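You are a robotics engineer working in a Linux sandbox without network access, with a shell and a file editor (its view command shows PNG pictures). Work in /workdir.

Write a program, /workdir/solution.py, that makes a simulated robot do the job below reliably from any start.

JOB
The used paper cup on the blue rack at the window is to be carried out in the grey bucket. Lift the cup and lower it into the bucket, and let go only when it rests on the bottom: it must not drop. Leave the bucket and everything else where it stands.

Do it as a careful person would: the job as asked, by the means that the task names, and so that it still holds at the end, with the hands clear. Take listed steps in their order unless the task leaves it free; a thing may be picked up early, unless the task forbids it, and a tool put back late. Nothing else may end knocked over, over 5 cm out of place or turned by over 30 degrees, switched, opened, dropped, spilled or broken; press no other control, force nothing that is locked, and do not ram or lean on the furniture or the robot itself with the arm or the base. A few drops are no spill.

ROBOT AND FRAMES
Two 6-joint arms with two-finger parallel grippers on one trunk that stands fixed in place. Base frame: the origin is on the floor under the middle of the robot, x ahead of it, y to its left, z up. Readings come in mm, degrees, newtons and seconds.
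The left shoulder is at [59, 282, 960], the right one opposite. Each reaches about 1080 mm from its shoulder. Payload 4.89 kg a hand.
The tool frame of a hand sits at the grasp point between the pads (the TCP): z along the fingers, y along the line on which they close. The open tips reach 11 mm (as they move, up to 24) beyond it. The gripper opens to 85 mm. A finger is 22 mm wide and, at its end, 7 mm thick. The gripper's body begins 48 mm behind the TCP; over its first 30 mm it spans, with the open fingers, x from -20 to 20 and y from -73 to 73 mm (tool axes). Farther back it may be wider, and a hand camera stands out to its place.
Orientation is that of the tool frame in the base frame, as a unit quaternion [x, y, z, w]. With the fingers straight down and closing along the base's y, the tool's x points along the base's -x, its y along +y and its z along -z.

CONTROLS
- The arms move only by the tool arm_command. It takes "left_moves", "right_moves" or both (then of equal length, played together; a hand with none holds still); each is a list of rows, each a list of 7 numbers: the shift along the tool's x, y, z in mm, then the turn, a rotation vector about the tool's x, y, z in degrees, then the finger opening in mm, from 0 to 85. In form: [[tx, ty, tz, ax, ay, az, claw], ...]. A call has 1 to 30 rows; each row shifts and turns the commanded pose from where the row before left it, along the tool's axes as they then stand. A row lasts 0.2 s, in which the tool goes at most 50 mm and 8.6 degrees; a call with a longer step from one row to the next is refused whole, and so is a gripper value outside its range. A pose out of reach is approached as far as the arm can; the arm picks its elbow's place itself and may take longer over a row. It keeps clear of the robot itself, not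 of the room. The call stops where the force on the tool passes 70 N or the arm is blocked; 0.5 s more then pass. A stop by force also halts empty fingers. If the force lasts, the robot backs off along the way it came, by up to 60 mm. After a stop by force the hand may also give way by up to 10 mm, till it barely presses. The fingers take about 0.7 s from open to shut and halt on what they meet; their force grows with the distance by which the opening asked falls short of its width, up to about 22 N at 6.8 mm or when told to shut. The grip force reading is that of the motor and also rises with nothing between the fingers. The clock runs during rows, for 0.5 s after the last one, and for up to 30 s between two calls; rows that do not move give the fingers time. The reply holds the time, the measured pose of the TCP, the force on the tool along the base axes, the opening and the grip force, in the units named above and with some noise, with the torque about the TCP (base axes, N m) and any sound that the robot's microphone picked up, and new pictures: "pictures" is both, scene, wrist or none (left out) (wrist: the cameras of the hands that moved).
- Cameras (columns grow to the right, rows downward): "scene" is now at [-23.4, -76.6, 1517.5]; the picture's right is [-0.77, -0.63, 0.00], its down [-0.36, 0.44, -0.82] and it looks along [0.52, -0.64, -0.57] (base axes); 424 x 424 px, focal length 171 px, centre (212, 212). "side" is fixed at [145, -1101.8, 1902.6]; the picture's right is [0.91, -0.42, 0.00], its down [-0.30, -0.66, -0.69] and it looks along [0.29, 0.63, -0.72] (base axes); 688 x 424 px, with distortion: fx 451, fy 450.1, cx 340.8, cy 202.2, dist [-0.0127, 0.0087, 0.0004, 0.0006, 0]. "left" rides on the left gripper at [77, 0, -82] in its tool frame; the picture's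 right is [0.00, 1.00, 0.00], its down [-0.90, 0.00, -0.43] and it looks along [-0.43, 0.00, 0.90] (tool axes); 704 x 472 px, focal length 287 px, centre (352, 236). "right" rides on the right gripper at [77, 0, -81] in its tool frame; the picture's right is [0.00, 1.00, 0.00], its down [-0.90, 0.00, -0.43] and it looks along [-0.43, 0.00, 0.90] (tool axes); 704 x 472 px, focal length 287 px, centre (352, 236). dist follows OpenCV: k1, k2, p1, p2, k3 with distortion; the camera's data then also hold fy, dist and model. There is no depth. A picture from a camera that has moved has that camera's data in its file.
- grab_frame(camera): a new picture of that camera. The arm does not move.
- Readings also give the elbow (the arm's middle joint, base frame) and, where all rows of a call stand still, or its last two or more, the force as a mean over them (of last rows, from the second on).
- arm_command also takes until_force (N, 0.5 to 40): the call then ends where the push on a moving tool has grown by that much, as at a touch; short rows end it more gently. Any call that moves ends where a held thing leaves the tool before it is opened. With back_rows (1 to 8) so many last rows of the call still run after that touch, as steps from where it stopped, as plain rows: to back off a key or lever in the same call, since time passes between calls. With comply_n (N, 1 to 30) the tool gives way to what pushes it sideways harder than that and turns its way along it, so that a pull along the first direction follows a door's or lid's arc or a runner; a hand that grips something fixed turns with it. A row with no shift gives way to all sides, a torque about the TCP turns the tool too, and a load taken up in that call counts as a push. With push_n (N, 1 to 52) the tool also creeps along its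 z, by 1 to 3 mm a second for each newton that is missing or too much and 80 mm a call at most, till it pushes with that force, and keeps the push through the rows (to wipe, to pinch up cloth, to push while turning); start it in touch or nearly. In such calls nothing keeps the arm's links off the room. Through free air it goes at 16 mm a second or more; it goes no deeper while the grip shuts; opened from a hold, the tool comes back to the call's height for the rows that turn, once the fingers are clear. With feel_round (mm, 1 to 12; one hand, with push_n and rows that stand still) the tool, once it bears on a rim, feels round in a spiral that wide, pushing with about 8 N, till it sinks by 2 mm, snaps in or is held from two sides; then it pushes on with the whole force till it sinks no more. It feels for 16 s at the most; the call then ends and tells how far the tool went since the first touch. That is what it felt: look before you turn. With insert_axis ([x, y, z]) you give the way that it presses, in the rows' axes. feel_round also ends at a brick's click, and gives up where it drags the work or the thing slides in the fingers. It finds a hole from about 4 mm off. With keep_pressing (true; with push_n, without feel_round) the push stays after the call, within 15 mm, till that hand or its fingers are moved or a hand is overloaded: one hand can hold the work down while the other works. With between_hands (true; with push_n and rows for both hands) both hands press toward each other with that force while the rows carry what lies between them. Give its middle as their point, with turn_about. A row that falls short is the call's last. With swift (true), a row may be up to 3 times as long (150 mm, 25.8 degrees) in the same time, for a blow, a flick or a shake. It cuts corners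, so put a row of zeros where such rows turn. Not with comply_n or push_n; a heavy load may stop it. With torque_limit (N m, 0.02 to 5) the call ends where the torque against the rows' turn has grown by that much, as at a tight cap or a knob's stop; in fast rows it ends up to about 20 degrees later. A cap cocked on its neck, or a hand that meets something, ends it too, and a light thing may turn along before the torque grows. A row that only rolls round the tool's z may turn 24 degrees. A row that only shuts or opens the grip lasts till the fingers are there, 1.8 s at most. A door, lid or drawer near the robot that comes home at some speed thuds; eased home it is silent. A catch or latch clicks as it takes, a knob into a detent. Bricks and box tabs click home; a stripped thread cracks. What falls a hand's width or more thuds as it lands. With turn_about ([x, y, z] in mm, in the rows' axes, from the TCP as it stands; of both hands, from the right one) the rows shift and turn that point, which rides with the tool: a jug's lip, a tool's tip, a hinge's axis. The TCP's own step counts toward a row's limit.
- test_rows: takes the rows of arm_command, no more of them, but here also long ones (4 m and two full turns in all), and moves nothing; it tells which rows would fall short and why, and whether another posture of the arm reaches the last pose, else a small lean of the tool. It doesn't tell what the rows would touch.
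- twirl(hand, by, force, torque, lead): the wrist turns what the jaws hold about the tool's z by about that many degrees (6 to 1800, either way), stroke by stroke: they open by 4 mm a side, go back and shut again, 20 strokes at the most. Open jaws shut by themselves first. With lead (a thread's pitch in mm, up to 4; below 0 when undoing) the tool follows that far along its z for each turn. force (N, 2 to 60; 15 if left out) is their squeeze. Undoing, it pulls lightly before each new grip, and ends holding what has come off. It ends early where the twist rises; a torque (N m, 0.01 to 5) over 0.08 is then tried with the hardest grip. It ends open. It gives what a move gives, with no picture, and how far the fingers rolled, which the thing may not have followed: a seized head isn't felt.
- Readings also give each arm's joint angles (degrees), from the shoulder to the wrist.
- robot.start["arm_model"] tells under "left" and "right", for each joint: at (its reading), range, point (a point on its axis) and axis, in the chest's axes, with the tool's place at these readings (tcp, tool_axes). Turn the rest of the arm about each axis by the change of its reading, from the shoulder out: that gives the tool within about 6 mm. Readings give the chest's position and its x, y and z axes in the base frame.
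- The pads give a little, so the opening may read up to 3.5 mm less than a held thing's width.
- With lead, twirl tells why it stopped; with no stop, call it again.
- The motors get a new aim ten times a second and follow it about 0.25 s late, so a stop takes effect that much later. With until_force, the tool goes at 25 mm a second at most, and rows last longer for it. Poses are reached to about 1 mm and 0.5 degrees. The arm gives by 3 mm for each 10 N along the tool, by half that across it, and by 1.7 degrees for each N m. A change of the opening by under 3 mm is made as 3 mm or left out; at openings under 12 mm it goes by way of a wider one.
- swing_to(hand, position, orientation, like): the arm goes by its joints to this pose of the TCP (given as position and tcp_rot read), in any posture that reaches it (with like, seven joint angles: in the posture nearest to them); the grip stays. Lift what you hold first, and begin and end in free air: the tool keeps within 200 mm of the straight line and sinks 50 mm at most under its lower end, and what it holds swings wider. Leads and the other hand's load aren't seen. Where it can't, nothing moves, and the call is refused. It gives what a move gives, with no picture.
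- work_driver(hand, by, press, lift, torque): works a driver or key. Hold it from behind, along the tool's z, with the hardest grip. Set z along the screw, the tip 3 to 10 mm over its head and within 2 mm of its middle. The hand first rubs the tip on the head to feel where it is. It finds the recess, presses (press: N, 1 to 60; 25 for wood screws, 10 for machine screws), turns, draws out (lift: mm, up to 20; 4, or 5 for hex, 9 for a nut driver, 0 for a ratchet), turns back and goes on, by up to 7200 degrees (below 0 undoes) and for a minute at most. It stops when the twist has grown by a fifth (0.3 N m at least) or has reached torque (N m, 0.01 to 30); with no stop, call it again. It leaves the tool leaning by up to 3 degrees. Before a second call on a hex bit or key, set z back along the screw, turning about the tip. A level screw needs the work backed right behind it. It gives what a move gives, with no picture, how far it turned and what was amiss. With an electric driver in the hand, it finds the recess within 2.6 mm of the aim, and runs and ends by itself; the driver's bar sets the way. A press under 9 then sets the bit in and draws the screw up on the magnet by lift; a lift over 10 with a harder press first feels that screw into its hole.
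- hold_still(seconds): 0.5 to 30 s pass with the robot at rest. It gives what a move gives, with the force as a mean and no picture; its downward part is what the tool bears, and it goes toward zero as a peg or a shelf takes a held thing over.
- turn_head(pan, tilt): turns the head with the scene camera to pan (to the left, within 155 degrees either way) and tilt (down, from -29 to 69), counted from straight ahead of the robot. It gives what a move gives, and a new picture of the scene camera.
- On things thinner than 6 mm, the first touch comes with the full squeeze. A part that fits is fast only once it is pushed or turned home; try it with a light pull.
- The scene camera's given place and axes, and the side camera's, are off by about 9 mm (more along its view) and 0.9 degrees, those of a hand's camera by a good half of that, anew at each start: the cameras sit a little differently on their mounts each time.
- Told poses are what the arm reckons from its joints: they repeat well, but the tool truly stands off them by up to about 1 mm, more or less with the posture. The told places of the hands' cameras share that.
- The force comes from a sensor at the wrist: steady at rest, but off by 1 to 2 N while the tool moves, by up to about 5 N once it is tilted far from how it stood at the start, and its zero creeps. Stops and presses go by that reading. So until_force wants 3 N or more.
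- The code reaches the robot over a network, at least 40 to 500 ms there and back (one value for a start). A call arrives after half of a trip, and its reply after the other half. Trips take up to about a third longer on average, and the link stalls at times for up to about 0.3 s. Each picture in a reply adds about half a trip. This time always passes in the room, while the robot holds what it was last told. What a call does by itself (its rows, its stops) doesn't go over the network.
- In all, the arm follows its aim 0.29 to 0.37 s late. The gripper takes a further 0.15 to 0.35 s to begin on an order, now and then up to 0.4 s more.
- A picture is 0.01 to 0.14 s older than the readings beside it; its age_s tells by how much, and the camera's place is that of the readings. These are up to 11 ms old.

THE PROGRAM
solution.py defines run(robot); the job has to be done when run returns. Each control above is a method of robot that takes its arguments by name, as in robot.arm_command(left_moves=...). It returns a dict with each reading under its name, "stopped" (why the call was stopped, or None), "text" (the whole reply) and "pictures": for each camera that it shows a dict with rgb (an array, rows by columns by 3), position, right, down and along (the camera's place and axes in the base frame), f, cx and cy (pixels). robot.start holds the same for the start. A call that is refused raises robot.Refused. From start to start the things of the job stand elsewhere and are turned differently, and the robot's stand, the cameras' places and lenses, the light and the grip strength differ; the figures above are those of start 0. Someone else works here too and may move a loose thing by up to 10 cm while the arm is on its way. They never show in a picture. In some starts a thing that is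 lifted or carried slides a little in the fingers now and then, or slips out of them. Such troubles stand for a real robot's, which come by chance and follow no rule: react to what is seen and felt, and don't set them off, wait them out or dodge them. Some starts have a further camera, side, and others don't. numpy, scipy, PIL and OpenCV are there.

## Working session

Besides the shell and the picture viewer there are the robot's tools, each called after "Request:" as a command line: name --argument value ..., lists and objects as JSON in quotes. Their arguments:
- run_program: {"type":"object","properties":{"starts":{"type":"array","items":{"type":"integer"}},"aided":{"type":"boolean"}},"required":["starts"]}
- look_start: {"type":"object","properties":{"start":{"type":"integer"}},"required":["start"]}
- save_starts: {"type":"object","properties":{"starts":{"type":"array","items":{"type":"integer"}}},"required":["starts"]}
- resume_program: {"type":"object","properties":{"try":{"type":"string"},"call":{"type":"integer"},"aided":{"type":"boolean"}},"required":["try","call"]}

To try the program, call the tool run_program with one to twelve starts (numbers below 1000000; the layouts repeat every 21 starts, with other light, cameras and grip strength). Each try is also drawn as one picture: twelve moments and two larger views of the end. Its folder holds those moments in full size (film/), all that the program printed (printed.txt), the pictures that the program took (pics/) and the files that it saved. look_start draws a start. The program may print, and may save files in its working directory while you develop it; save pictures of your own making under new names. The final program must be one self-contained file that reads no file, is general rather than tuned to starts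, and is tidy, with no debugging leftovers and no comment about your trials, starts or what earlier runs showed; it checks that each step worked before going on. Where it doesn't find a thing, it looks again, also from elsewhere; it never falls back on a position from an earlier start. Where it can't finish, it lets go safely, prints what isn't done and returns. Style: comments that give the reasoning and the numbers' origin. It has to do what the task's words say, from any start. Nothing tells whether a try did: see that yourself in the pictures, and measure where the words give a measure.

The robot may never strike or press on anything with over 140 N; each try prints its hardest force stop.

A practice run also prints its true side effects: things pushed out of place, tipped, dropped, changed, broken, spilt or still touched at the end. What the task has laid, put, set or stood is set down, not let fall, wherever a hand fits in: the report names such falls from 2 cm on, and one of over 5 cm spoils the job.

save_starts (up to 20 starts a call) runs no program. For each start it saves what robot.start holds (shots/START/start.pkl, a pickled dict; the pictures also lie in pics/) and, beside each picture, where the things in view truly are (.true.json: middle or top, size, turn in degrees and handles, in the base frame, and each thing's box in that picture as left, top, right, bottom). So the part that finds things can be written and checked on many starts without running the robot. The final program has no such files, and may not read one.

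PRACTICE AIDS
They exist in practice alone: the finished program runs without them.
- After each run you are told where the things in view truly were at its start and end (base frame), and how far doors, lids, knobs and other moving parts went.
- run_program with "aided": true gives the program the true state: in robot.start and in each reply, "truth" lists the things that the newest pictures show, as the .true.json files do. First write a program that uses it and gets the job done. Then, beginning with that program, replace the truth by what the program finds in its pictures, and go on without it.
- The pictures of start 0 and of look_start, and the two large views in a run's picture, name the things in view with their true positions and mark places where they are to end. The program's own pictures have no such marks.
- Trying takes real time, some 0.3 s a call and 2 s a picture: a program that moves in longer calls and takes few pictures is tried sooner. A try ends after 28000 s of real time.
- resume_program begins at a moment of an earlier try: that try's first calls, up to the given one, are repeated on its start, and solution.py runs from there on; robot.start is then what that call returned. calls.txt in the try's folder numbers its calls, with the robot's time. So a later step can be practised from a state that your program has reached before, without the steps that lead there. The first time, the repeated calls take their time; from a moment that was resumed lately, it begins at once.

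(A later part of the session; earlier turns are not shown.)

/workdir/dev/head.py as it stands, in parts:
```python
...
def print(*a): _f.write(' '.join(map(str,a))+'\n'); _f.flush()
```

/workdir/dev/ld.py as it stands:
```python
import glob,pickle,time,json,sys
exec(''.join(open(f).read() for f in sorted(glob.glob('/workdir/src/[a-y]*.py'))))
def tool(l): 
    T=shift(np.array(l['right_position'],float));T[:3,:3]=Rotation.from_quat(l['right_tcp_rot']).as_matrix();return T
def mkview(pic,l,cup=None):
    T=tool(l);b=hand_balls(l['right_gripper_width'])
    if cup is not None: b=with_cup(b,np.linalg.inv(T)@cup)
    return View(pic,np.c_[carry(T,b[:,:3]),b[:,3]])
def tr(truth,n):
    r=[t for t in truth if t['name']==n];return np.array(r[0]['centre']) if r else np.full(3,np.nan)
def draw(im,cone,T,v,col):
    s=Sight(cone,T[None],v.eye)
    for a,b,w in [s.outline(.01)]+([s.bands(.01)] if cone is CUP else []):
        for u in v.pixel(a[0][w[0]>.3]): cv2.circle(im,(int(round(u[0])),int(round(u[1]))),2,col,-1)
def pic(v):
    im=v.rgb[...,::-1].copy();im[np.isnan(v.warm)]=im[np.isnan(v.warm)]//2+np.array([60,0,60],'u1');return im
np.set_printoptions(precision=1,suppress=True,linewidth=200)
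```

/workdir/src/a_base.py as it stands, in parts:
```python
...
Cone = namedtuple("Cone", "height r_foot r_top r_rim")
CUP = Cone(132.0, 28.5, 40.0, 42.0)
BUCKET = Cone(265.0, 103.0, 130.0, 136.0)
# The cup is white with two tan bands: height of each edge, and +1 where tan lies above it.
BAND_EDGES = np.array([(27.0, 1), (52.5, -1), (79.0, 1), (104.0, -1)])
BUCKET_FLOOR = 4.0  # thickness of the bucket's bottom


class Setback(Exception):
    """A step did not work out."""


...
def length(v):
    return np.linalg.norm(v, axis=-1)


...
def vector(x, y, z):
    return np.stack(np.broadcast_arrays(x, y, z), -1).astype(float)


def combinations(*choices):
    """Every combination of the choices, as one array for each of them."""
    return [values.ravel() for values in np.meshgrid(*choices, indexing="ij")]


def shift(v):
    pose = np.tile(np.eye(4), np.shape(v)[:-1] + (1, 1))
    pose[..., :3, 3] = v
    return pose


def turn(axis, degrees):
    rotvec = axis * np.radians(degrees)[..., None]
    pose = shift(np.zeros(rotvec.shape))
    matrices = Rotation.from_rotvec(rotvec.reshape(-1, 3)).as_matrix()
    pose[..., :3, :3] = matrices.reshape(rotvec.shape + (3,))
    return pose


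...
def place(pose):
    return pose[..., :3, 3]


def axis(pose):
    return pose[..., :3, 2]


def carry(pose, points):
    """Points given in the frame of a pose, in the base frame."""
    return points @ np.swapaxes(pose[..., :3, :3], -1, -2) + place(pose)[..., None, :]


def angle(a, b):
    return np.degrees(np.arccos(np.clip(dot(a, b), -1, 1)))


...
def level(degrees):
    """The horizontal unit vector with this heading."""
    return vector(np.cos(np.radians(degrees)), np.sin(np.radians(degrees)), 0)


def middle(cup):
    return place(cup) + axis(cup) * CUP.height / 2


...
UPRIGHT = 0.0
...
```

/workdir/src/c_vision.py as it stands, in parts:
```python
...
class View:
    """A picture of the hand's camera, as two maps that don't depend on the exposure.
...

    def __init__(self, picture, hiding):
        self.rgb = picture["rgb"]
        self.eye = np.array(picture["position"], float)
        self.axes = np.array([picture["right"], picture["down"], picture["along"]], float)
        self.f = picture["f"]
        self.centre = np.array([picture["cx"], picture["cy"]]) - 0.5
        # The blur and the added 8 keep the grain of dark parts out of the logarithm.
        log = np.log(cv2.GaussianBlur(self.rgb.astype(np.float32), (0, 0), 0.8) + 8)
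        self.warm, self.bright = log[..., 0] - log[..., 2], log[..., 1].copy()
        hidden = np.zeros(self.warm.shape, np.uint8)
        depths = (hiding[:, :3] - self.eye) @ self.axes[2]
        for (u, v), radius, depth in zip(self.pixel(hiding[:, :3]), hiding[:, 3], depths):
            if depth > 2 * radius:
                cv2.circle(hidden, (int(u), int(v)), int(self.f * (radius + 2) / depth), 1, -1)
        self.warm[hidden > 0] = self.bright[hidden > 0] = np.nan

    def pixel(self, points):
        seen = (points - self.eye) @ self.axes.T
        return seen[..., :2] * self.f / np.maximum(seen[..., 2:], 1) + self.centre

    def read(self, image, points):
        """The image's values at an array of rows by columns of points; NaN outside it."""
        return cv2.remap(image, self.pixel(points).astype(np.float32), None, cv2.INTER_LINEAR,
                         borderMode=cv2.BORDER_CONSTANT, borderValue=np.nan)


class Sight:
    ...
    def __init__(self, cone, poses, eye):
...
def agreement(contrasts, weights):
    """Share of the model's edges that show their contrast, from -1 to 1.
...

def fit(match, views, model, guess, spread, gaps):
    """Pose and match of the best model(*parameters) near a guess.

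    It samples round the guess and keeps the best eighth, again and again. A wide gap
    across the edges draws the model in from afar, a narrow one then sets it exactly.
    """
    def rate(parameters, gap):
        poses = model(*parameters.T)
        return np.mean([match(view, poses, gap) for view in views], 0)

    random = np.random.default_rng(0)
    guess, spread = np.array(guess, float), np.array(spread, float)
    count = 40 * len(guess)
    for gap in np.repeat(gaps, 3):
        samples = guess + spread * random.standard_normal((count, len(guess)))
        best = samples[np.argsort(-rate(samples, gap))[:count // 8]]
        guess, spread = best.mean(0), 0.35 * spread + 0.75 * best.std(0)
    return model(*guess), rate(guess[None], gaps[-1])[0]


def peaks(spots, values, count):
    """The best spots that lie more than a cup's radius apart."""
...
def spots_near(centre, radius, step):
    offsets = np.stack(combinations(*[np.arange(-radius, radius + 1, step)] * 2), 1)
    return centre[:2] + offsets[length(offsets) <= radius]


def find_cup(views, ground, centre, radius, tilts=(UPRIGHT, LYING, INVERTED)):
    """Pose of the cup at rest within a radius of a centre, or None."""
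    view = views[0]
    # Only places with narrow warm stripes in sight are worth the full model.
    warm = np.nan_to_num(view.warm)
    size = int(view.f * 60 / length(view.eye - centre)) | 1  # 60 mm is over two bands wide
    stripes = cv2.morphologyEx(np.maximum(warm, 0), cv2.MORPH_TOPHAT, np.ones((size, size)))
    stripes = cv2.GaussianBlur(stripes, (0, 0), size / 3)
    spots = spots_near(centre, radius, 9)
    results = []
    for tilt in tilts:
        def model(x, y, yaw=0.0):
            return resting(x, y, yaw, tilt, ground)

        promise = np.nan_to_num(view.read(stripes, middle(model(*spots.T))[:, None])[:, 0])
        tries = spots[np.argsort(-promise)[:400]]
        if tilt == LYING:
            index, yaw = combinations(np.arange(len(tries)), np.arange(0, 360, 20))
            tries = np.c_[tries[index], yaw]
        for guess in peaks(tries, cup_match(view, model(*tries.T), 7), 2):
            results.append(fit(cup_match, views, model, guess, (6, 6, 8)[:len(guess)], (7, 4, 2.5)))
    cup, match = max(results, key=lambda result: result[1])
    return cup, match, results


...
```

```bash
cd /workdir && python3 - <<'E'
s=open('src/c_vision.py').read()
s=s.replace('''def fit(match,''','''def bottom_match(view, buckets, gap):
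    """From above, the bucket's bottom is lighter than the wall round it, and the rim ends in an edge."""
    ring = level(np.arange(0, 360, 6))
    inside, outside = (view.read(view.bright, carry(buckets, ring * r + Z * BUCKET_FLOOR))
                       for r in (BOTTOM_RADIUS - gap, BOTTOM_RADIUS + gap))
    # The rim is half as far from the camera, so half the gap is as many pixels.
    on_rim, off_rim = (carry(buckets, ring * r + Z * BUCKET.height)
                       for r in (BUCKET.r_rim - gap / 2, BUCKET.r_rim + gap / 2))
    edge = np.hypot((view.read(view.warm, on_rim) - view.read(view.warm, off_rim)) / 0.15,
                    (view.read(view.bright, on_rim) - view.read(view.bright, off_rim)) / 0.4)
    return agreement([(inside - outside) / 0.15, edge], [np.ones(edge.shape)] * 2)


def fit(match,''')
open('src/c_vision.py','w').write(s)
s=open('src/a_base.py').read()
s=s.replace('''BUCKET = Cone(265.0, 103.0, 130.0, 136.0)''','''BUCKET = Cone(265.0, 103.0, 130.0, 137.0)''').replace('''bucket's bottom
''','''bucket's bottom
BOTTOM_RADIUS = 99.5  # inside the bucket
''')
open('src/a_base.py','w').write(s)
E
cat > /tmp/t2.py <<'E'
exec(open('/workdir/dev/ld.py').read())
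ims=[]
for f in sorted(glob.glob('runs/00[56]*/log.pkl')):
    L=pickle.load(open(f,'rb'))
    es=[e for e in L if e[1]=='right' and e[3]['right_position'][2]>1350 and 3<e[3]['right_gripper_width']<10]
    if len(es)<2: continue
    e=es[1];k=tr(e[4],'bucket');c=tr(e[4],'paper cup');T=tool(e[3])
    G=shift(np.array([0,29.6,62.5]))@turn(X,7+180)@shift(-Z*66)
    s=np.sign((np.linalg.inv(T)@np.r_[c,1])[1]);G=shift(np.array([0,s*29.6,62.5]))@turn(X,s*7+180)@shift(-Z*66)
    cup=T@G
    v=mkview(e[2],e[3],cup)
    model=lambda x,y:shift(vector(x,y,970))
    sp=spots_near(k+[30,30,0],130,6)
    res=[fit(bottom_match,[v],model,g,(5,5),(7,5,3.5)) for g in peaks(sp,bottom_match(v,model(*sp.T),7),3)]
    K,m=max(res,key=lambda r:r[1])
    oth=max([r[1] for r in res if length((place(r[0])-k)[:2])>30]+[0])
    s=f'{f[5:16]} {(place(K)-k)[:2]} {m:.2f} {oth:.2f} | hover'
    for e in L:
        if e[1]!='right': continue
        w=e[3]['right_gripper_width'];c=tr(e[4],'paper cup');v=mkview(e[2],e[3])
        if w>40:
            C,m,res=find_cup([v],970,c+[10,10,0],130)
            s+=f' {(middle(C)-c)[:2]} {m:.2f}{"" if axis(C)[2]>.9 else "!!"}'
    s+='\n      held'
    for e in L:
        if e[1]!='right': continue
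        w=e[3]['right_gripper_width'];c=tr(e[4],'paper cup');v=mkview(e[2],e[3]);T=tool(e[3])
        if 3<w<10:
            mod=lambda x,y,z,a,b:T@shift(vector(x,y,z))@turn(X,a)@turn(Y,b)@G
            C,m=fit(cup_match,[v],mod,[0]*5,(4,3,6,3,8),(5,3,2))
            D=np.linalg.inv(T)@C
            s+=f' {middle(D)-middle(G)} {angle(axis(D),axis(G)):.0f}d {m:.2f} |'
    e=L[-1];v=mkview(e[2],e[3]);c=tr(e[4],'paper cup')
    C,m,res=find_cup([v],974,k,80,(UPRIGHT,))
    print(s,'END',(middle(C)-c)[:2],round(m,2))
E
python3 /tmp/t2.py
```

```text
005_start1/ [1.6 2.5] 0.85 0.00 | hover [ 0.  -0.4] 0.80 [ 1.3 -1.4] 0.66 [ 1.2 -0.9] 0.87 [ 1.6 -1. ] 0.89 [ 3.1 -1.2] 0.85
      held [-0.8  2.1 -4.6] 1d 0.93 | [-1.3  2.  -4.5] 1d 0.95 | [-0.7  1.7 -5.5] 1d 0.78 | [-0.3  1.5 -6.3] 1d 0.72 | [-2.   4.2 -2.7] 1d 0.66 | [-2.6  4.8 -1.3] 1d 0.60 | END [-1.6 -0.3] 0.7
005_start2/ [3.1 2.5] 0.81 0.15 | hover [-2.6  1.4] 0.91 [-2.6  1.3] 0.94 [-2.3  1.1] 0.82
      held [ 0.6 -1.5  5.6] 1d 0.94 | [ 1.1 -1.9  6.3] 1d 0.94 | [ 1.1 -2.3  4.1] 1d 0.83 | [ 1.8 -1.9  3.5] 1d 0.76 | [ 0.5 -1.6  7. ] 2d 0.55 | [-0.1 -4.9  4.4] 6d 0.44 | END [-1.7  2.4] 0.76
005_start3/ [2.2 1.9] 0.78 0.23 | hover [-7.3  1.9] 0.88 [-7.5  1.8] 0.93 [-7.3  2.1] 0.91
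      held [ 5.5 -4.5 -0.7] 1d 0.96 | [ 5.9 -4.9 -0.9] 1d 0.97 | [ 5.3 -4.5 -0.4] 1d 0.79 | [ 4.8 -4.7  0.6] 1d 0.66 | [ 4.9 -3.9  0.2] 1d 0.76 | [ 4.4 -3.6  0.3] 2d 0.72 | END [-0.5  2.5] 0.38
005_start4/ [1.9 6.5] 0.86 0.00 | hover [-6.4  6.8] 0.83 [-5.5  6.5] 0.94 [-4.6  7. ] 0.94
      held [9.2 1.6 0.1] 1d 0.89 | [8.9 1.1 0.2] 1d 0.91 | [ 9.4  1.3 -0. ] 1d 0.79 | [ 9.3  1.1 -0.1] 1d 0.65 | [7.9 4.3 3.2] 1d 0.57 | [8.3 5.7 4.2] 2d 0.49 | END [-0.7  7.9] 0.71
005_start6/ [-2.3  2.4] 0.85 0.00 | hover [-9.3  2.8] 0.81 [-6.9  2.9] 0.96 [-6.1  3.2] 0.92
      held [ 6.2 -3.1  1.4] 1d 0.94 | [ 6.3 -2.9  1.8] 1d 0.94 | [ 5.8 -3.5  2.7] 1d 0.78 | [ 4.9 -3.4  4.6] 1d 0.62 | [ 5.8 -2.5  2.9] 1d 0.68 | [ 5.4 -1.1  3.6] 1d 0.61 | END [-6.9  4.3] 0.65
006_start10 [ 4.5 -3.2] 0.77 0.29 | hover [ 1.5 -2.4] 0.68 [ 1.7 -2.8] 0.74 [ 2.2 -3.2] 0.77
      held [-1.8 -0.8 -6.5] 1d 0.91 | [-1.2 -0.8 -6.4] 1d 0.96 | [-2.1 -1.2 -4.6] 1d 0.86 | [-1.3 -0.8 -5.2] 1d 0.69 | [-1.9 -0.5 -5. ] 1d 0.66 | [-2.6  0.6 -5.4] 2d 0.58 | END [-0.8 -2.3] 0.41
006_start11 [-3.2 -8.6] 0.76 0.25 | hover [-5.7 -9.1] 0.83 [-5.6 -8.4] 0.91 [-4.9 -8. ] 0.90
      held [-5.3 -7.9 -0.1] 2d 0.95 | [-4.8 -7.8 -0.1] 2d 0.96 | [-4.9 -7.7 -0.5] 2d 0.81 | [-4.7 -7.9  0.3] 2d 0.72 | [-5.6 -6.8  1.2] 2d 0.64 | [-6.8 -5.1  1.9] 3d 0.64 | END [-8.5 -6. ] 0.5
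006_start12 [ 4.9 -4.6] 0.85 0.10 | hover [ 1.3 -2.4] 0.88 [ 0.4 -1.3] 0.90 [ 0.8 -0.8] 0.86
      held [-0.5 -0.2 -0.3] 1d 0.94 | [-0.2 -0.4  0.7] 1d 0.97 | [-1.2 -0.5  1.4] 1d 0.84 | [ 0.6 -1.  -1.9] 0d 0.59 | [-0.9  0.   1.8] 2d 0.63 | [-2.   0.6  1.7] 3d 0.61 | END [ 4. -6.] 0.38
006_start13 [ 5.  -1.9] 0.56 0.35 | hover [-2.   1.9] 0.88 [-3.4  3.3] 0.79 [-3.1  2.2] 0.74
      held [ 1.5 -1.4 10.7] 1d 0.91 | [ 1.1 -1.5 10.8] 1d 0.93 | [ 2.4 -1.6  5.5] 0d 0.79 | [ 1.4 -1.8 11.6] 1d 0.88 | [ 0.4 -3.5  9.7] 3d 0.45 | [-0.4  0.7 12.7] 2d 0.54 | END [-0.8  2. ] 0.83
006_start14 [10.8 -9.3] 0.72 0.35 | hover [ 3.8 -1.9] 0.86 [ 2.8 -1.8] 0.94 [ 2.2 -1.5] 0.90
      held [-2.9  1.5  2. ] 1d 0.95 | [-2.7  1.6  1.7] 1d 0.97 | [-2.3  1.3 -0.5] 1d 0.84 | [-1.8  1.1 -0.9] 1d 0.79 | [-4.4  3.6  4.8] 3d 0.68 | [-4.6  4.   4.2] 3d 0.59 | END [ 2.9 -3.5] 0.68
006_start15 [-3.   5.1] 0.72 0.23 | hover [-10.7  -2.6] 0.49 [-11.7  -0.8] 0.54 [-11.3  -1.5] 0.69
      held [ 4.8 -9.5 -9.2] 3d 0.80 | [ 4.6 -9.1 -7.3] 3d 0.79 | [ 1.4 -9.1  5.1] 4d 0.65 | [ 3.9 -9.6 -1.8] 3d 0.64 | [-14.1   2.6  -6.8] 17d 0.19 | [-5.  -0.1 -3.2] 13d 0.35 | END [-10.9   3.8] 0.49
006_start16 [-7.1 -5.3] 0.79 0.24 | hover [-7.5 -6. ] 0.88 [-5.7 -4.3] 0.95 [-5.1 -3.7] 0.88
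      held [-2.  -5.8  4.5] 2d 0.96 | [-1.6 -5.9  3.7] 2d 0.97 | [-2.6 -5.9  5.4] 2d 0.87 | [-1.2 -6.2  0.4] 1d 0.78 | [-2.8 -4.1  5.1] 2d 0.71 | [-3.4 -3.4  5.5] 2d 0.63 | END [-10.   -2.2] 0.67
006_start17 [ 2.6 -1.4] 0.80 0.00 | hover [-3.9 -0.5] 0.91 [-3.6 -0.4] 0.94 [-3.6 -0.8] 0.90
      held [ 1.3 -2.5  2.7] 1d 0.93 | [ 1.7 -2.9  2.2] 1d 0.92 | [ 1.3 -3.4  4.2] 1d 0.80 | [ 1.7 -2.9  2. ] 1d 0.68 | [ 0.1 -0.3  5.7] 1d 0.64 | [0.1 0.3 6.1] 2d 0.62 | END [-2.7  1.9] 0.64
006_start18 [ 9.3 -2.9] 0.86 0.21 | hover [5.3 0.6] 0.91 [5.6 1.2] 0.91 [6.4 1.2] 0.92 [6. 1.] 0.93 [6.3 0.7] 0.89
      held [-2.1  4.9 -1.6] 1d 0.92 | [-1.6  4.5 -2. ] 1d 0.96 | [-0.5  4.3 -7.2] 0d 0.72 | [-1.   3.8 -5.7] 1d 0.68 | [-2.7  7.   1.5] 2d 0.63 | [-3.4  5.3 -0.9] 2d 0.42 | END [ 9.5 -2.9] 0.35
006_start7/ [ 0.3 -1.8] 0.82 0.00 | hover [-1.8  0.2] 0.73 [-1.4  1.3] 0.82 [-0.7  2. ] 0.73
      held [ 1.6  0.1 -5.4] 2d 0.93 | [ 2.2 -0.5 -5.6] 2d 0.95 | [ 2.3 -0.8 -6.9] 2d 0.76 | [ 1.8 -0.1 -5.2] 1d 0.68 | [ 0.7  2.6 -2.3] 2d 0.61 | [ 0.7  2.8 -3.2] 3d 0.54 | END [-1.  -0.2] 0.58
006_start8/ [ 7.5 -4. ] 0.70 0.33 | hover [0.4 0.7] 0.88 [-0.3  0.8] 0.75 [0.1 1.9] 0.76
      held [-1.5  1.2 11. ] 1d 0.88 | [-1.   1.  11.4] 1d 0.94 | [ 0.1 -0.   6. ] 1d 0.84 | [0.9 0.2 3. ] 1d 0.72 | [-2.3  1.8 12.6] 2d 0.59 | [-2.8  1.6 13. ] 3d 0.54 | END [ 1.  -0.4] 0.67
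006_start9/ [ 3.2 -1. ] 0.88 0.17 | hover [ 0.4 -0.7] 0.86 [ 0.9 -0.5] 0.95 [ 1.4 -0.8] 0.92
      held [-0.7  1.3 -1.8] 1d 0.94 | [-0.3  0.7 -1. ] 1d 0.96 | [-0.   0.4 -2.9] 1d 0.67 | [ 0.5  0.4 -6.2] 1d 0.74 | [-1.1  2.4 -0.3] 1d 0.74 | [-1.9  2.9  0.8] 3d 0.70 | END [-0.2 -0.3] 0.63
```

```bash
cd /workdir && cat > /tmp/t3.py <<'E'
exec(open('/workdir/dev/ld.py').read())
ims=[]
for n in (21,23,24,31,34,40):
    L=pickle.load(open(f'runs/009_start{n}/log.pkl','rb'))
    e=L[0 if n%2 else 3];v=mkview(e[2],e[3]);T=tool(e[3]);w=e[3]['right_gripper_width']
    im=cv2.resize(v.rgb[270:420,170:540,::-1],None,fx=3,fy=3,interpolation=cv2.INTER_CUBIC)
    im=(255*(im/255)**.6).astype('u1')
    for s in(-1,1):
        P=np.array([(-11,w/2,-25),(-11,w/2,11),(11,w/2,11),(11,w/2+7,11),(11,w/2+7,-10)])*[1,s,1]
        u=(v.pixel(carry(T,P))-[170,270]+.5)*3
        cv2.polylines(im,[u.astype(np.int32)],False,(0,0,255),1)
    ims.append(im)
cv2.imwrite('/tmp/a.jpg',np.vstack([np.hstack(ims[i:i+2]) for i in(0,2,4)]))
E
python3 /tmp/t3.py
```

```text
(no output)
```

View /tmp/a.jpg

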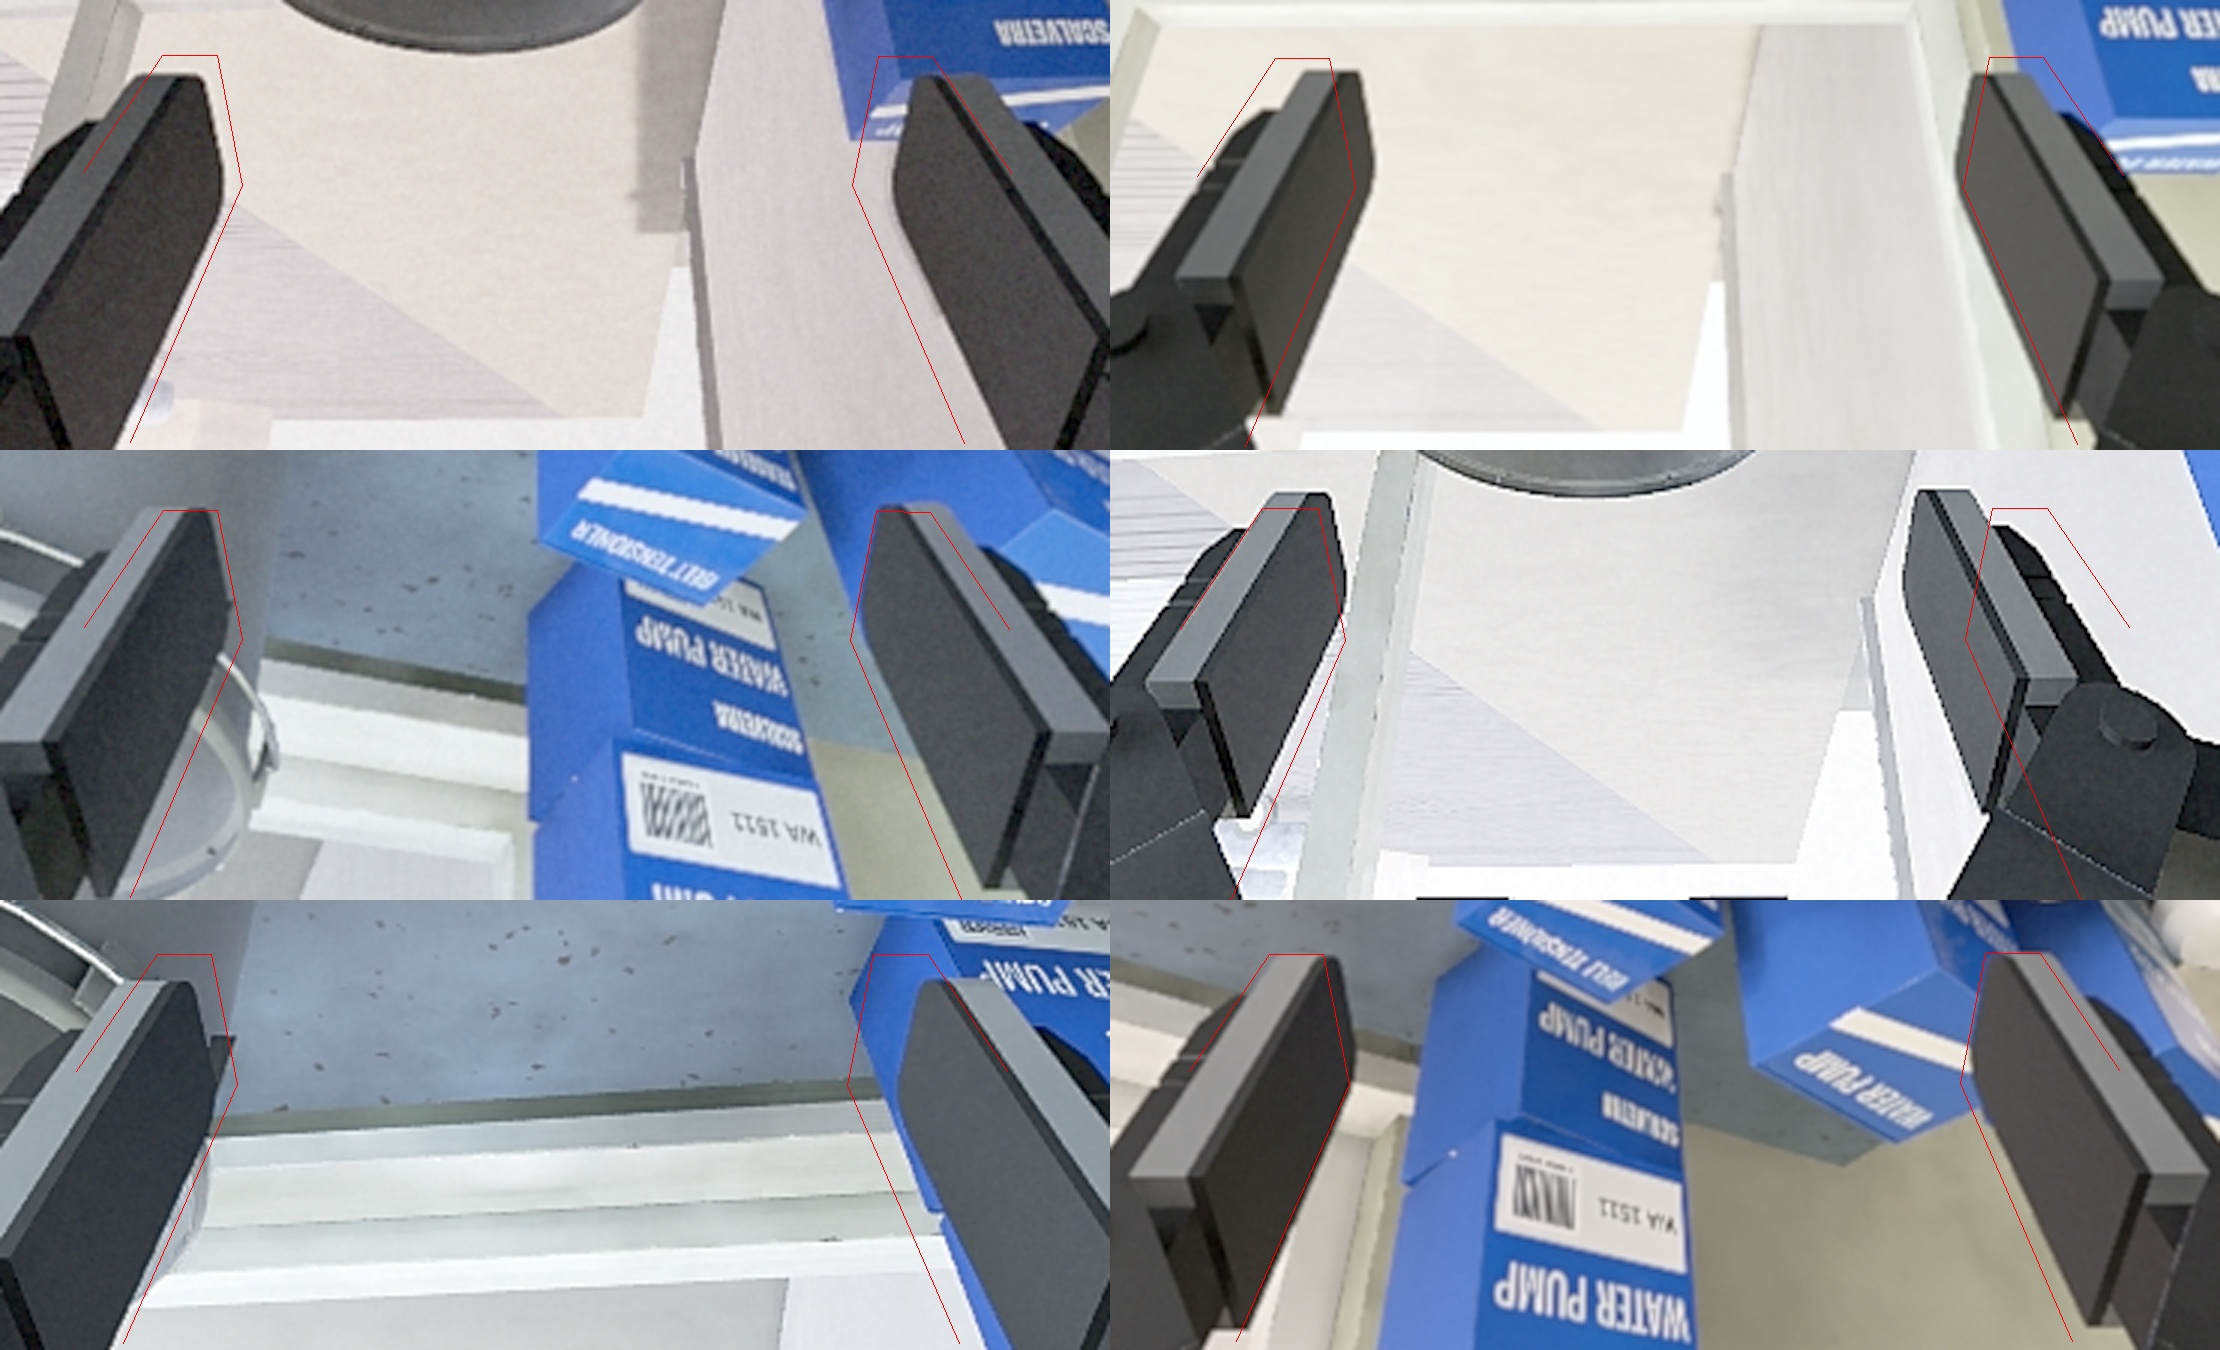

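```bash
cd /workdir && python3 - <<'E'
s=open('src/c_vision.py').read()
s=s.replace('''    def __init__(self, picture, hiding):
        self.rgb = picture["rgb"]
        self.eye = np.array(picture["position"], float)
''','''    def __init__(self, picture, tool, mount_error, hiding):
        self.rgb, self.tool = picture["rgb"], tool
        self.eye = np.array(picture["position"], float) + tool[:3, :3] @ mount_error
''')
s=s.replace('''        depths = (hiding[:, :3] - self.eye) @ self.axes[2]
        for (u, v), radius, depth in zip(self.pixel(hiding[:, :3]), hiding[:, 3], depths):
''','''        centres = carry(tool, hiding[:, :3])
        depths = (centres - self.eye) @ self.axes[2]
        for (u, v), radius, depth in zip(self.pixel(centres), hiding[:, 3], depths):
''')
s=s.replace('''def fit(match,''','''def finger_match(view, offsets, gap):
    """The wide open fingers are darker than what is behind them."""
    pad, along = WIDE_OPEN / 2, np.linspace(0, 1, 8)
    # The outline of a fingertip (22 wide, 7 thick, 11 beyond the TCP), and which way is in.
    edges = [(vector(-11, pad, 7 - 27 * along), Y), (vector(16 * along - 8, pad, 11), Y),
             (vector(11, pad + 1.5 + 4 * along, 11), -X), (vector(11, pad + 7, 10 - 6 * along), -Y)]
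    inside, outside = (np.vstack([(points + step * inward) * (1, side, 1)
                                  for points, inward in edges for side in (1, -1)])
                       for step in (gap, -gap))
    darker = (view.read(view.bright, carry(view.tool @ offsets, outside))
              - view.read(view.bright, carry(view.tool @ offsets, inside)))
    return agreement([darker / 1.0], [np.ones(darker.shape)])


def fit(match,''')
s=s.replace('''def find_cup(''','''def find_mount_error(views):
    """How far the camera sits from its told place, in tool axes, by where it sees the fingers."""
    def model(x, y, z):
        return shift(vector(x, y, z))

    # Three times the 5 mm that the told place may be off.
    tries = np.stack(combinations(*[np.arange(-15, 16, 2.5)] * 3), 1)
    guess = tries[np.argmax(sum(finger_match(view, model(*tries.T), 2) for view in views))]
    offset, match = fit(finger_match, views, model, guess, (2, 2, 2), (2, 1, 0.6))
    return -place(offset), match


def find_cup(''')
open('src/c_vision.py','w').write(s)
s=open('src/a_base.py').read()
s=s.replace('''

class Setback''','''
WIDE_OPEN = 85.0


class Setback''')
open('src/a_base.py','w').write(s)
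s=open('dev/ld.py').read()
s=s.replace('def mkview(pic,l,cup=None):','def mkview(pic,l,cup=None,err=np.zeros(3)):').replace('return View(pic,np.c_[carry(T,b[:,:3]),b[:,3]])','return View(pic,T,err,b)')
open('dev/ld.py','w').write(s)
E
cat > /tmp/t1.py <<'E'
exec(open('/workdir/dev/ld.py').read())
for f in sorted(glob.glob('runs/009*/log.pkl')):
    L=pickle.load(open(f,'rb'))
    raw=[View(e[2],tool(e[3]),np.zeros(3),np.zeros((0,4))) for e in L if e[1]=='right']
    err,m=find_mount_error(raw[:2]);err2,m2=find_mount_error(raw[2:])
    s=f'{f[9:16]} mount {err} {m:.2f} {err2} {m2:.2f}'
    for i in (0,3):
      for E in (0*err,err):
        vs=[mkview(e[2],e[3],None,E) for e in L[i:i+2]]
        c=tr(L[i][4],'paper cup')
        C,m,res=find_cup(vs,970,c+[20,20,0],100)
        s+=f' {(middle(C)-c)[:2]}'
    print(s)
for f in sorted(glob.glob('runs/00[56]*/log.pkl')):
    L=pickle.load(open(f,'rb'));n=f.split('start')[1].split('/')[0]
    d=pickle.load(open(f'shots/{n}/start.pkl','rb'))
    err,m=find_mount_error([View(d['pictures']['right'],tool(d),np.zeros(3),np.zeros((0,4)))])
    s=f'{n} {err} {m:.2f}'
    e=[e for e in L if e[0]=='hover'][-1];c=tr(e[4],'paper cup')
    for E in (0*err,err):
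        C,m,res=find_cup([mkview(e[2],e[3],None,E)],970,c+[20,20,0],100);s+=f' {(middle(C)-c)[:2]} {m:.2f}'
    print(s)
E
python3 /tmp/t1.py
```

```text
start21 mount [-4.4 -1.3  9.1] 0.52 [ 3.3 -1.4  8.1] 0.30 [-1.9  5.8] [-0.3  1. ] [-2.2  4.6] [-0.5  1.2]
start23 mount [ 5.4 -0.9 -4.5] 0.47 [ 5.4 -0.9 -4.6] 0.37 [ 8.2 -0.3] [ 2.  -0.7] [3.6 2.4] [-0.7 -0.6]
start24 mount [-2.6  0.2  3.6] 0.47 [ 1.1  2.3 -1.9] 0.28 [-1.1 -6.5] [ 2.  -7.1] [-0.5 -4.8] [ 1.4 -3.9]
start26 mount [2.2 1.7 7.4] 0.61 [6.8 4.  2.7] 0.29 [-2.4  0.4] [-4.7  0.7] [ 0.4 -0.4] [-3.9  0.4]
start31 mount [  5.8   4.5 -12.7] 0.62 [ 10.7   6.9 -19.2] 0.33 [  1.1 -12.7] [-6.8 -4.3] [ 0.6 -6.2] [-4.7 -4.1]
start32 mount [ 1.2 -0.7  0.5] 0.54 [ 6.   1.2 -5.5] 0.34 [-4.1  3.6] [-5.6  2.9] [-3.8  2.4] [-5.   1.5]
start34 mount [-5.8 -1.7 12. ] 0.56 [ 9.8  6.5 -6.3] 0.28 [-7.4  3.6] [-3.5 -1.7] [-5.6  1.7] [-2.4 -0.4]
start38 mount [-5.6 -0.8  8.7] 0.42 [-1.6  1.6  3.6] 0.34 [-11.6   1.8] [-5.7 -2.3] [-5.5 -2.4] [-0.9 -1.6]
start40 mount [-0.3 -1.3  0. ] 0.48 [ 4.   1.1 -4.6] 0.26 [ 3.8 -2.6] [ 4.2 -3.9] [ 1.1 -0.5] [ 2.1 -1.4]
start41 mount [ 1.1 -2.2  2. ] 0.47 [ 5.6  0.1 -3.6] 0.32 [0.2 1.1] [-1.5 -0.9] [-0.3  0.7] [-1.7 -1.6]
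1 [ 4.5 -2.8  6.2] 0.39 [ 1.6 -1. ] 0.89 [-4.7  2.5] 0.95
2 [ 0.7  1.2 -3.1] 0.38 [-2.6  1.3] 0.94 [-1.6  2.1] 0.95
3 [3.6 5.5 1.1] 0.27 [-7.5  1.8] 0.93 [-5.   8.1] 0.92
4 [-6.1 -1.6  2.6] 0.33 [-5.5  6.5] 0.94 [-2.8  1.8] 0.95
5 [-4.4  4.5  1.6] 0.33 [-7.7  2.7] 0.88 [-2.1  0.3] 0.88
6 [-4.   2.3  2.1] 0.44 [-6.9  2.9] 0.96 [-2.9  1.4] 0.96
10 [1.8 1.4 8.7] 0.35 [ 1.6 -2.8] 0.74 [-0.7  0.9] 0.91
11 [ 9.5 10.  -0.4] 0.29 [-5.5 -8.3] 0.91 [-0.2  4.4] 0.92
12 [1.1 0.2 2.5] 0.35 [ 0.4 -1.3] 0.90 [-0.5 -0.1] 0.90
13 [  5.    3.5 -13.4] 0.35 [-3.4  3.3] 0.79 [0.5 5.1] 0.89
14 [ 6.7 -1.9 -1.5] 0.23 [ 2.9 -1.8] 0.94 [-2.1  2.7] 0.94
15 [ 1.3 11.5 11.7] 0.30 [-11.7  -0.8] 0.54 [-2.4  6.6] 0.94
16 [ 8.3  6.5 -4.4] 0.32 [-5.7 -4.3] 0.95 [-3.5  5.3] 0.95
17 [-0.7  2.1  0.6] 0.37 [-3.5 -0.3] 0.94 [-1.4  0.3] 0.94
18 [ 8.4 -3.5 -1.2] 0.41 [6. 1.] 0.93 [-1.5  5.8] 0.93
7 [-1.4 -0.8  7. ] 0.37 [-1.4  1.4] 0.82 [-2.7  1.2] 0.92
8 [ 3.1 -2.1 -9.3] 0.43 [-0.3  0.8] 0.75 [-2.   0.9] 0.94
9 [ 1.8 -1.2  2.8] 0.34 [ 0.9 -0.5] 0.95 [-1.6  0.7] 0.94
```

```bash
cd /workdir && cat > /tmp/t3.py <<'E'
exec(open('/workdir/dev/ld.py').read())
ims=[]
for n in (21,23,24,31,34,40):
    L=pickle.load(open(f'runs/009_start{n}/log.pkl','rb'))
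    raw=[View(e[2],tool(e[3]),np.zeros(3),np.zeros((0,4))) for e in L if e[1]=='right']
    err,m=find_mount_error(raw[:2])
    e=L[0];v=mkview(e[2],e[3],None,err);T=tool(e[3]);w=e[3]['right_gripper_width']
    im=cv2.resize(v.rgb[270:420,170:540,::-1],None,fx=3,fy=3,interpolation=cv2.INTER_CUBIC)
    im=(255*(im/255)**.6).astype('u1')
    for s in(-1,1):
        P=np.array([(-11,w/2,-25),(-11,w/2,11),(11,w/2,11),(11,w/2+7,11),(11,w/2+7,-26),(11,w/2,-26)])*[1,s,1]
        u=(v.pixel(carry(T,P))-[170,270]+.5)*3
        cv2.polylines(im,[u.astype(np.int32)],False,(0,0,255),1)
    ims.append(im)
cv2.imwrite('/tmp/a.jpg',np.vstack([np.hstack(ims[i:i+2]) for i in(0,2,4)]))
E
python3 /tmp/t3.py
```

```text
(no output)
```

View /tmp/a.jpg

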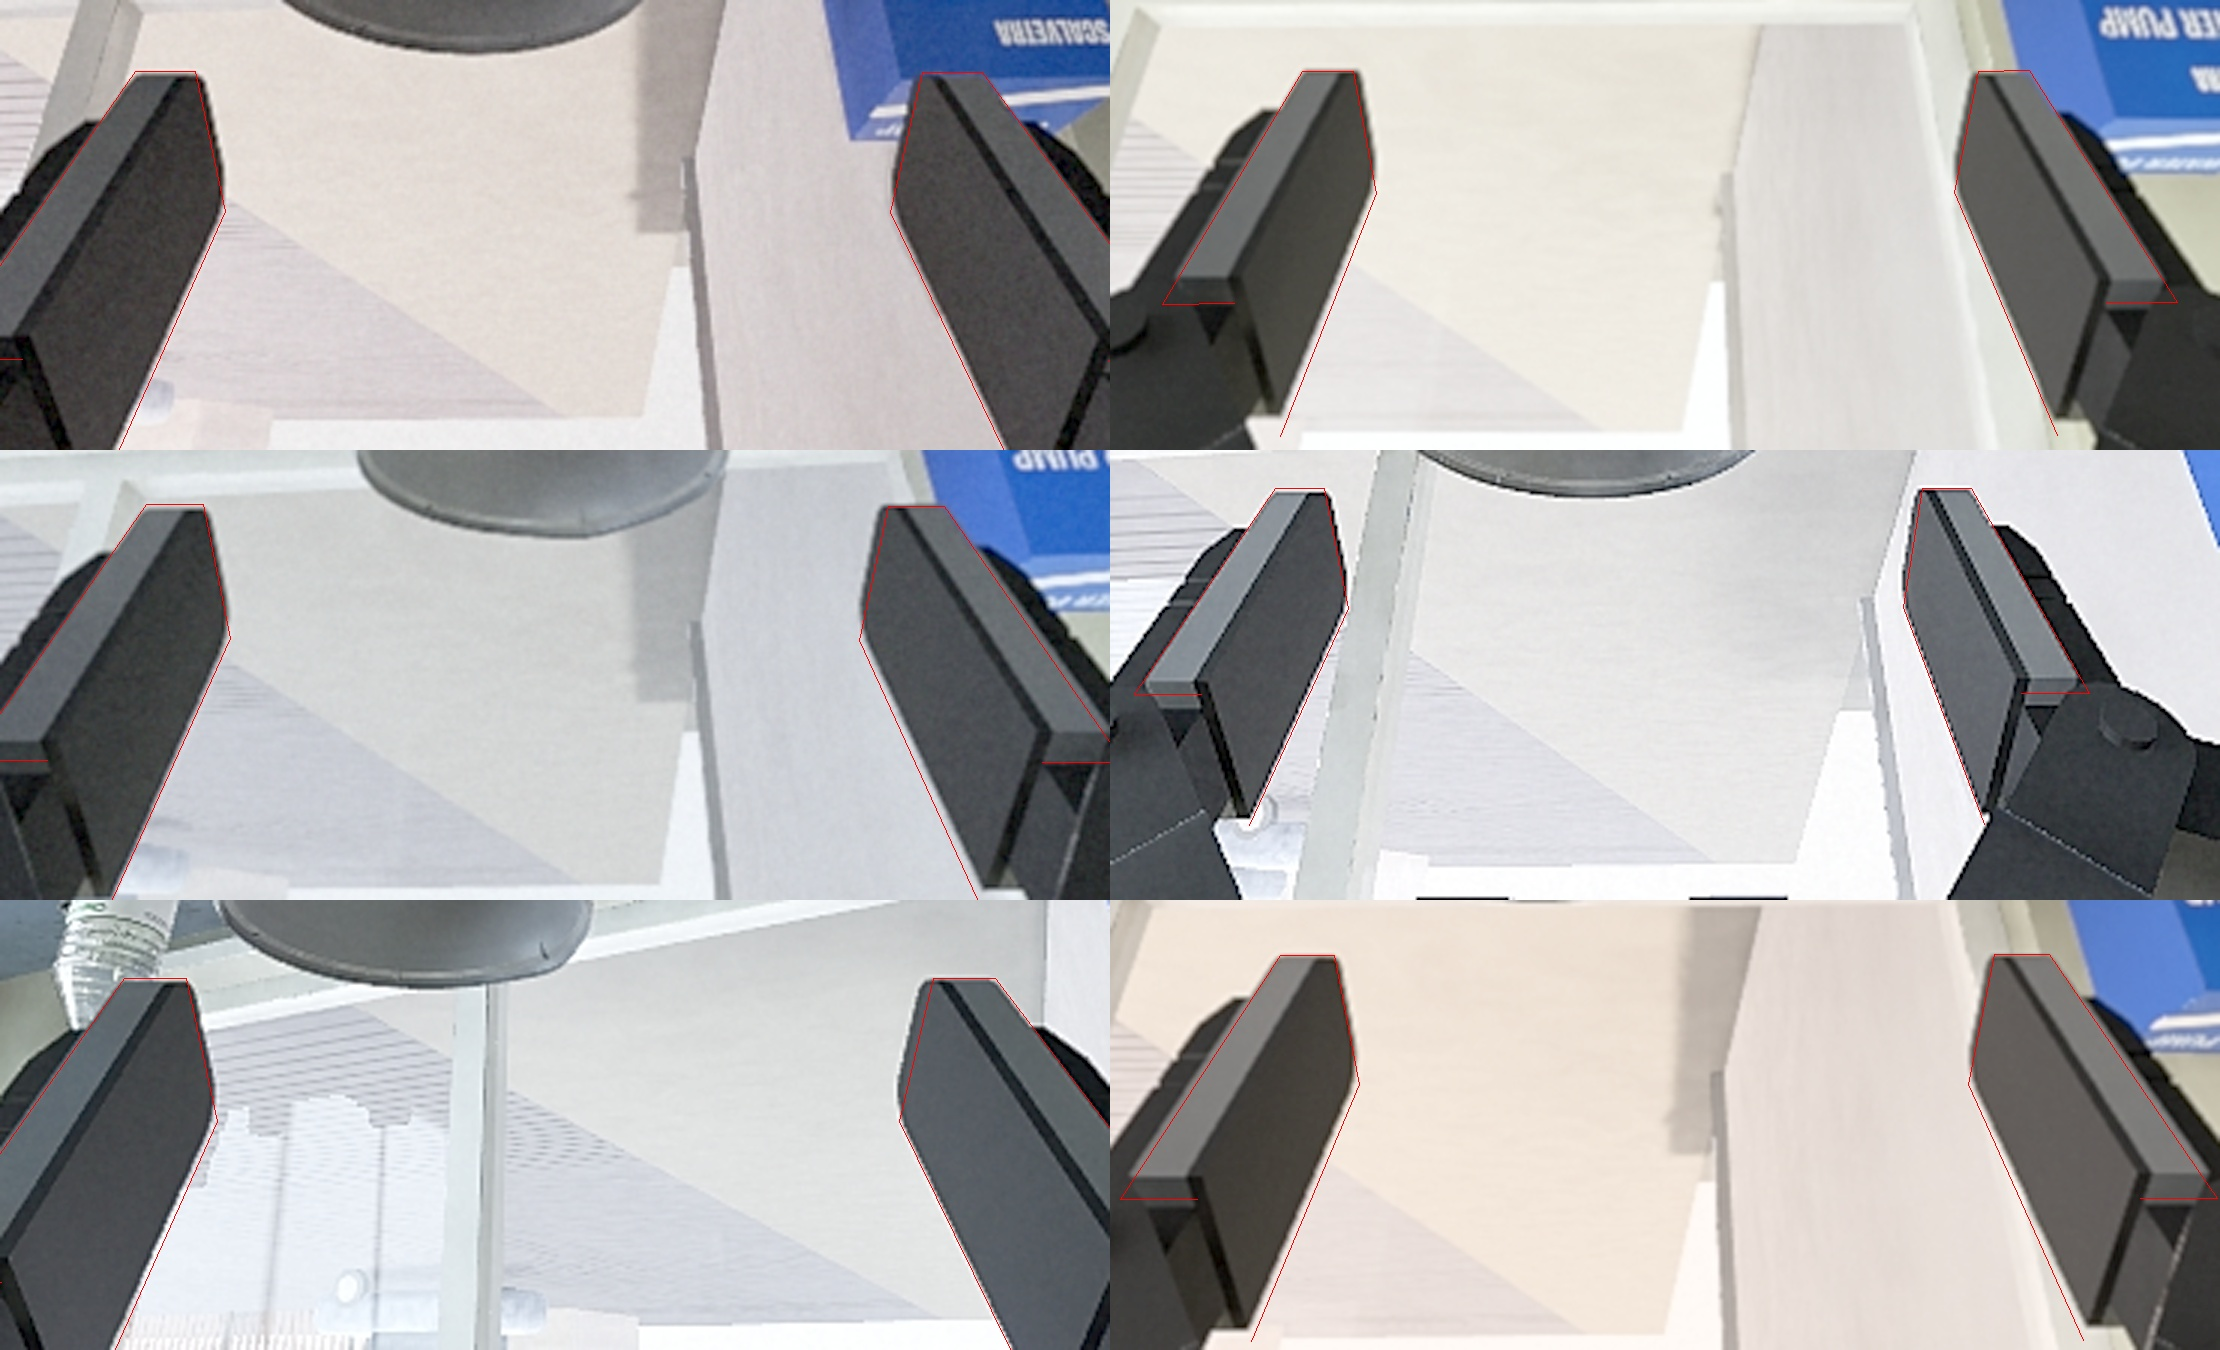

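```bash
cd /workdir && python3 - <<'E'
s=open('src/c_vision.py').read()
a=s.index('def finger_match');b=s.index('def fit(')
s=s[:a]+'''def finger_match(view, offsets, gap):
    """The wide open fingers are darker than what is behind them, or of another colour."""
    pad, along = WIDE_OPEN / 2, np.linspace(0, 1, 8)
    # The outline of a fingertip (22 wide less its rounded edge, 7 thick, 11 beyond the TCP),
    # and which way is in.
    edges = [(vector(-9.5, pad, 7 - 27 * along), Y), (vector(14 * along - 6, pad, 11.5), Y),
             (vector(11, pad + 1.5 + 4 * along, 11), -1.3 * X), (vector(11, pad + 6.7, 10 - 6 * along), -Y)]
    inside, outside = (
        carry(view.tool @ offsets, np.vstack([(points + step * inward) * (1, side, 1)
                                              for points, inward in edges for side in (1, -1)]))
        for step in (gap, -gap))
    darker = view.read(view.bright, outside) - view.read(view.bright, inside)
    tinted = np.abs(view.read(view.warm, outside) - view.read(view.warm, inside))
    return agreement([(darker + 0.5 * tinted) / 0.5], [np.ones(darker.shape)])


'''+s[b:]
open('src/c_vision.py','w').write(s)
E
python3 /tmp/t1.py
```

```text
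start21 mount [-4.4 -1.3  9.3] 0.91 [-2.4 -1.4  8.5] 0.54 [-1.9  5.8] [-0.3  0.9] [-2.2  4.6] [-0.5  1.2]
start23 mount [ 5.4 -0.9 -4.2] 0.90 [ 5.7 -1.  -4.7] 0.76 [ 8.2 -0.3] [ 2.  -0.7] [3.6 2.4] [-0.7 -0.5]
start24 mount [-2.6  0.3  3.5] 0.88 [-2.2  0.   2.1] 0.58 [-1.1 -6.5] [ 2. -7.] [-0.5 -4.8] [ 1.4 -3.9]
start26 mount [2.1 1.8 7.5] 0.95 [3.7 1.9 6.7] 0.52 [-2.4  0.4] [-4.7  0.8] [ 0.4 -0.4] [-3.9  0.4]
start31 mount [  5.7   4.5 -12.6] 0.93 [  8.    4.5 -14.7] 0.54 [  1.1 -12.7] [-6.6 -4.3] [ 0.6 -6.2] [-4.6 -4. ]
start32 mount [ 1.  -0.9  0.4] 0.81 [ 6.1  0.7 -4.6] 0.55 [-4.1  3.6] [-5.5  2.7] [-3.8  2.4] [-4.8  1.4]
start34 mount [-5.8 -1.8 11.6] 0.85 [-0.9 -3.3  7.2] 0.54 [-7.4  3.6] [-3.4 -1.7] [-5.6  1.7] [-2.3 -0.4]
start38 mount [-5.7 -0.7  8.7] 0.75 [-4.  -0.1  6.7] 0.50 [-11.6   1.8] [-5.5 -2.2] [-5.5 -2.4] [-0.8 -1.4]
start40 mount [-0.6 -1.4  0.3] 0.89 [ 1.2 -1.1 -0.3] 0.53 [ 3.8 -2.6] [ 4.5 -4. ] [ 1.1 -0.5] [ 2.3 -1.3]
start41 mount [ 0.9 -2.1  2.5] 0.85 [ 2.7 -1.9  0.6] 0.54 [0.2 1.1] [-1.2 -0.8] [-0.3  0.7] [-1.6 -1.5]
1 [ 4.3 -3.4  6.3] 0.64 [ 1.6 -1. ] 0.89 [-5.1  2.1] 0.95
2 [ 1.   1.3 -3.1] 0.71 [-2.6  1.3] 0.94 [-1.7  2.4] 0.95
3 [-2.4  5.1  1.9] 0.49 [-7.5  1.8] 0.93 [-2.   2.9] 0.93
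4 [-5.8 -2.2  2.5] 0.61 [-5.5  6.5] 0.94 [-3.4  1.6] 0.95
5 [-3.1  4.3  1.8] 0.60 [-7.7  2.7] 0.88 [-2.7  1.7] 0.87
6 [-3.7  2.5  2.7] 0.72 [-6.9  2.9] 0.96 [-2.9  1.8] 0.96
10 [2.2 1.4 9.5] 0.70 [ 1.6 -2.8] 0.74 [-1.   1.3] 0.90
11 [7.3 8.6 2.1] 0.39 [-5.5 -8.3] 0.91 [-0.9  2.3] 0.93
12 [1.6 0.1 3. ] 0.68 [ 0.4 -1.3] 0.90 [-1.   0.3] 0.90
13 [  5.1   2.9 -13.1] 0.55 [-3.4  3.3] 0.79 [-0.1  5.4] 0.92
14 [ 6.2 -1.9 -1.1] 0.48 [ 2.9 -1.8] 0.94 [-1.9  2.3] 0.94
15 [-1.9  9.4 13. ] 0.36 [-11.7  -0.8] 0.54 [-3.1  2.9] 0.95
16 [ 7.6  5.3 -0.8] 0.40 [-5.7 -4.3] 0.95 [-4.5  4.6] 0.95
17 [0.6 2.1 1.1] 0.65 [-3.5 -0.3] 0.94 [-2.1  1.4] 0.94
18 [ 5.1 -5.4  2.6] 0.63 [6. 1.] 0.93 [-1.8  2.5] 0.93
7 [-0.1 -1.1  7.5] 0.60 [-1.4  1.4] 0.82 [-3.8  2.2] 0.92
8 [ 3.2 -2.2 -8.8] 0.73 [-0.3  0.8] 0.75 [-2.2  1. ] 0.94
9 [ 2.  -1.2  3.1] 0.70 [ 0.9 -0.5] 0.95 [-1.7  0.9] 0.94
```

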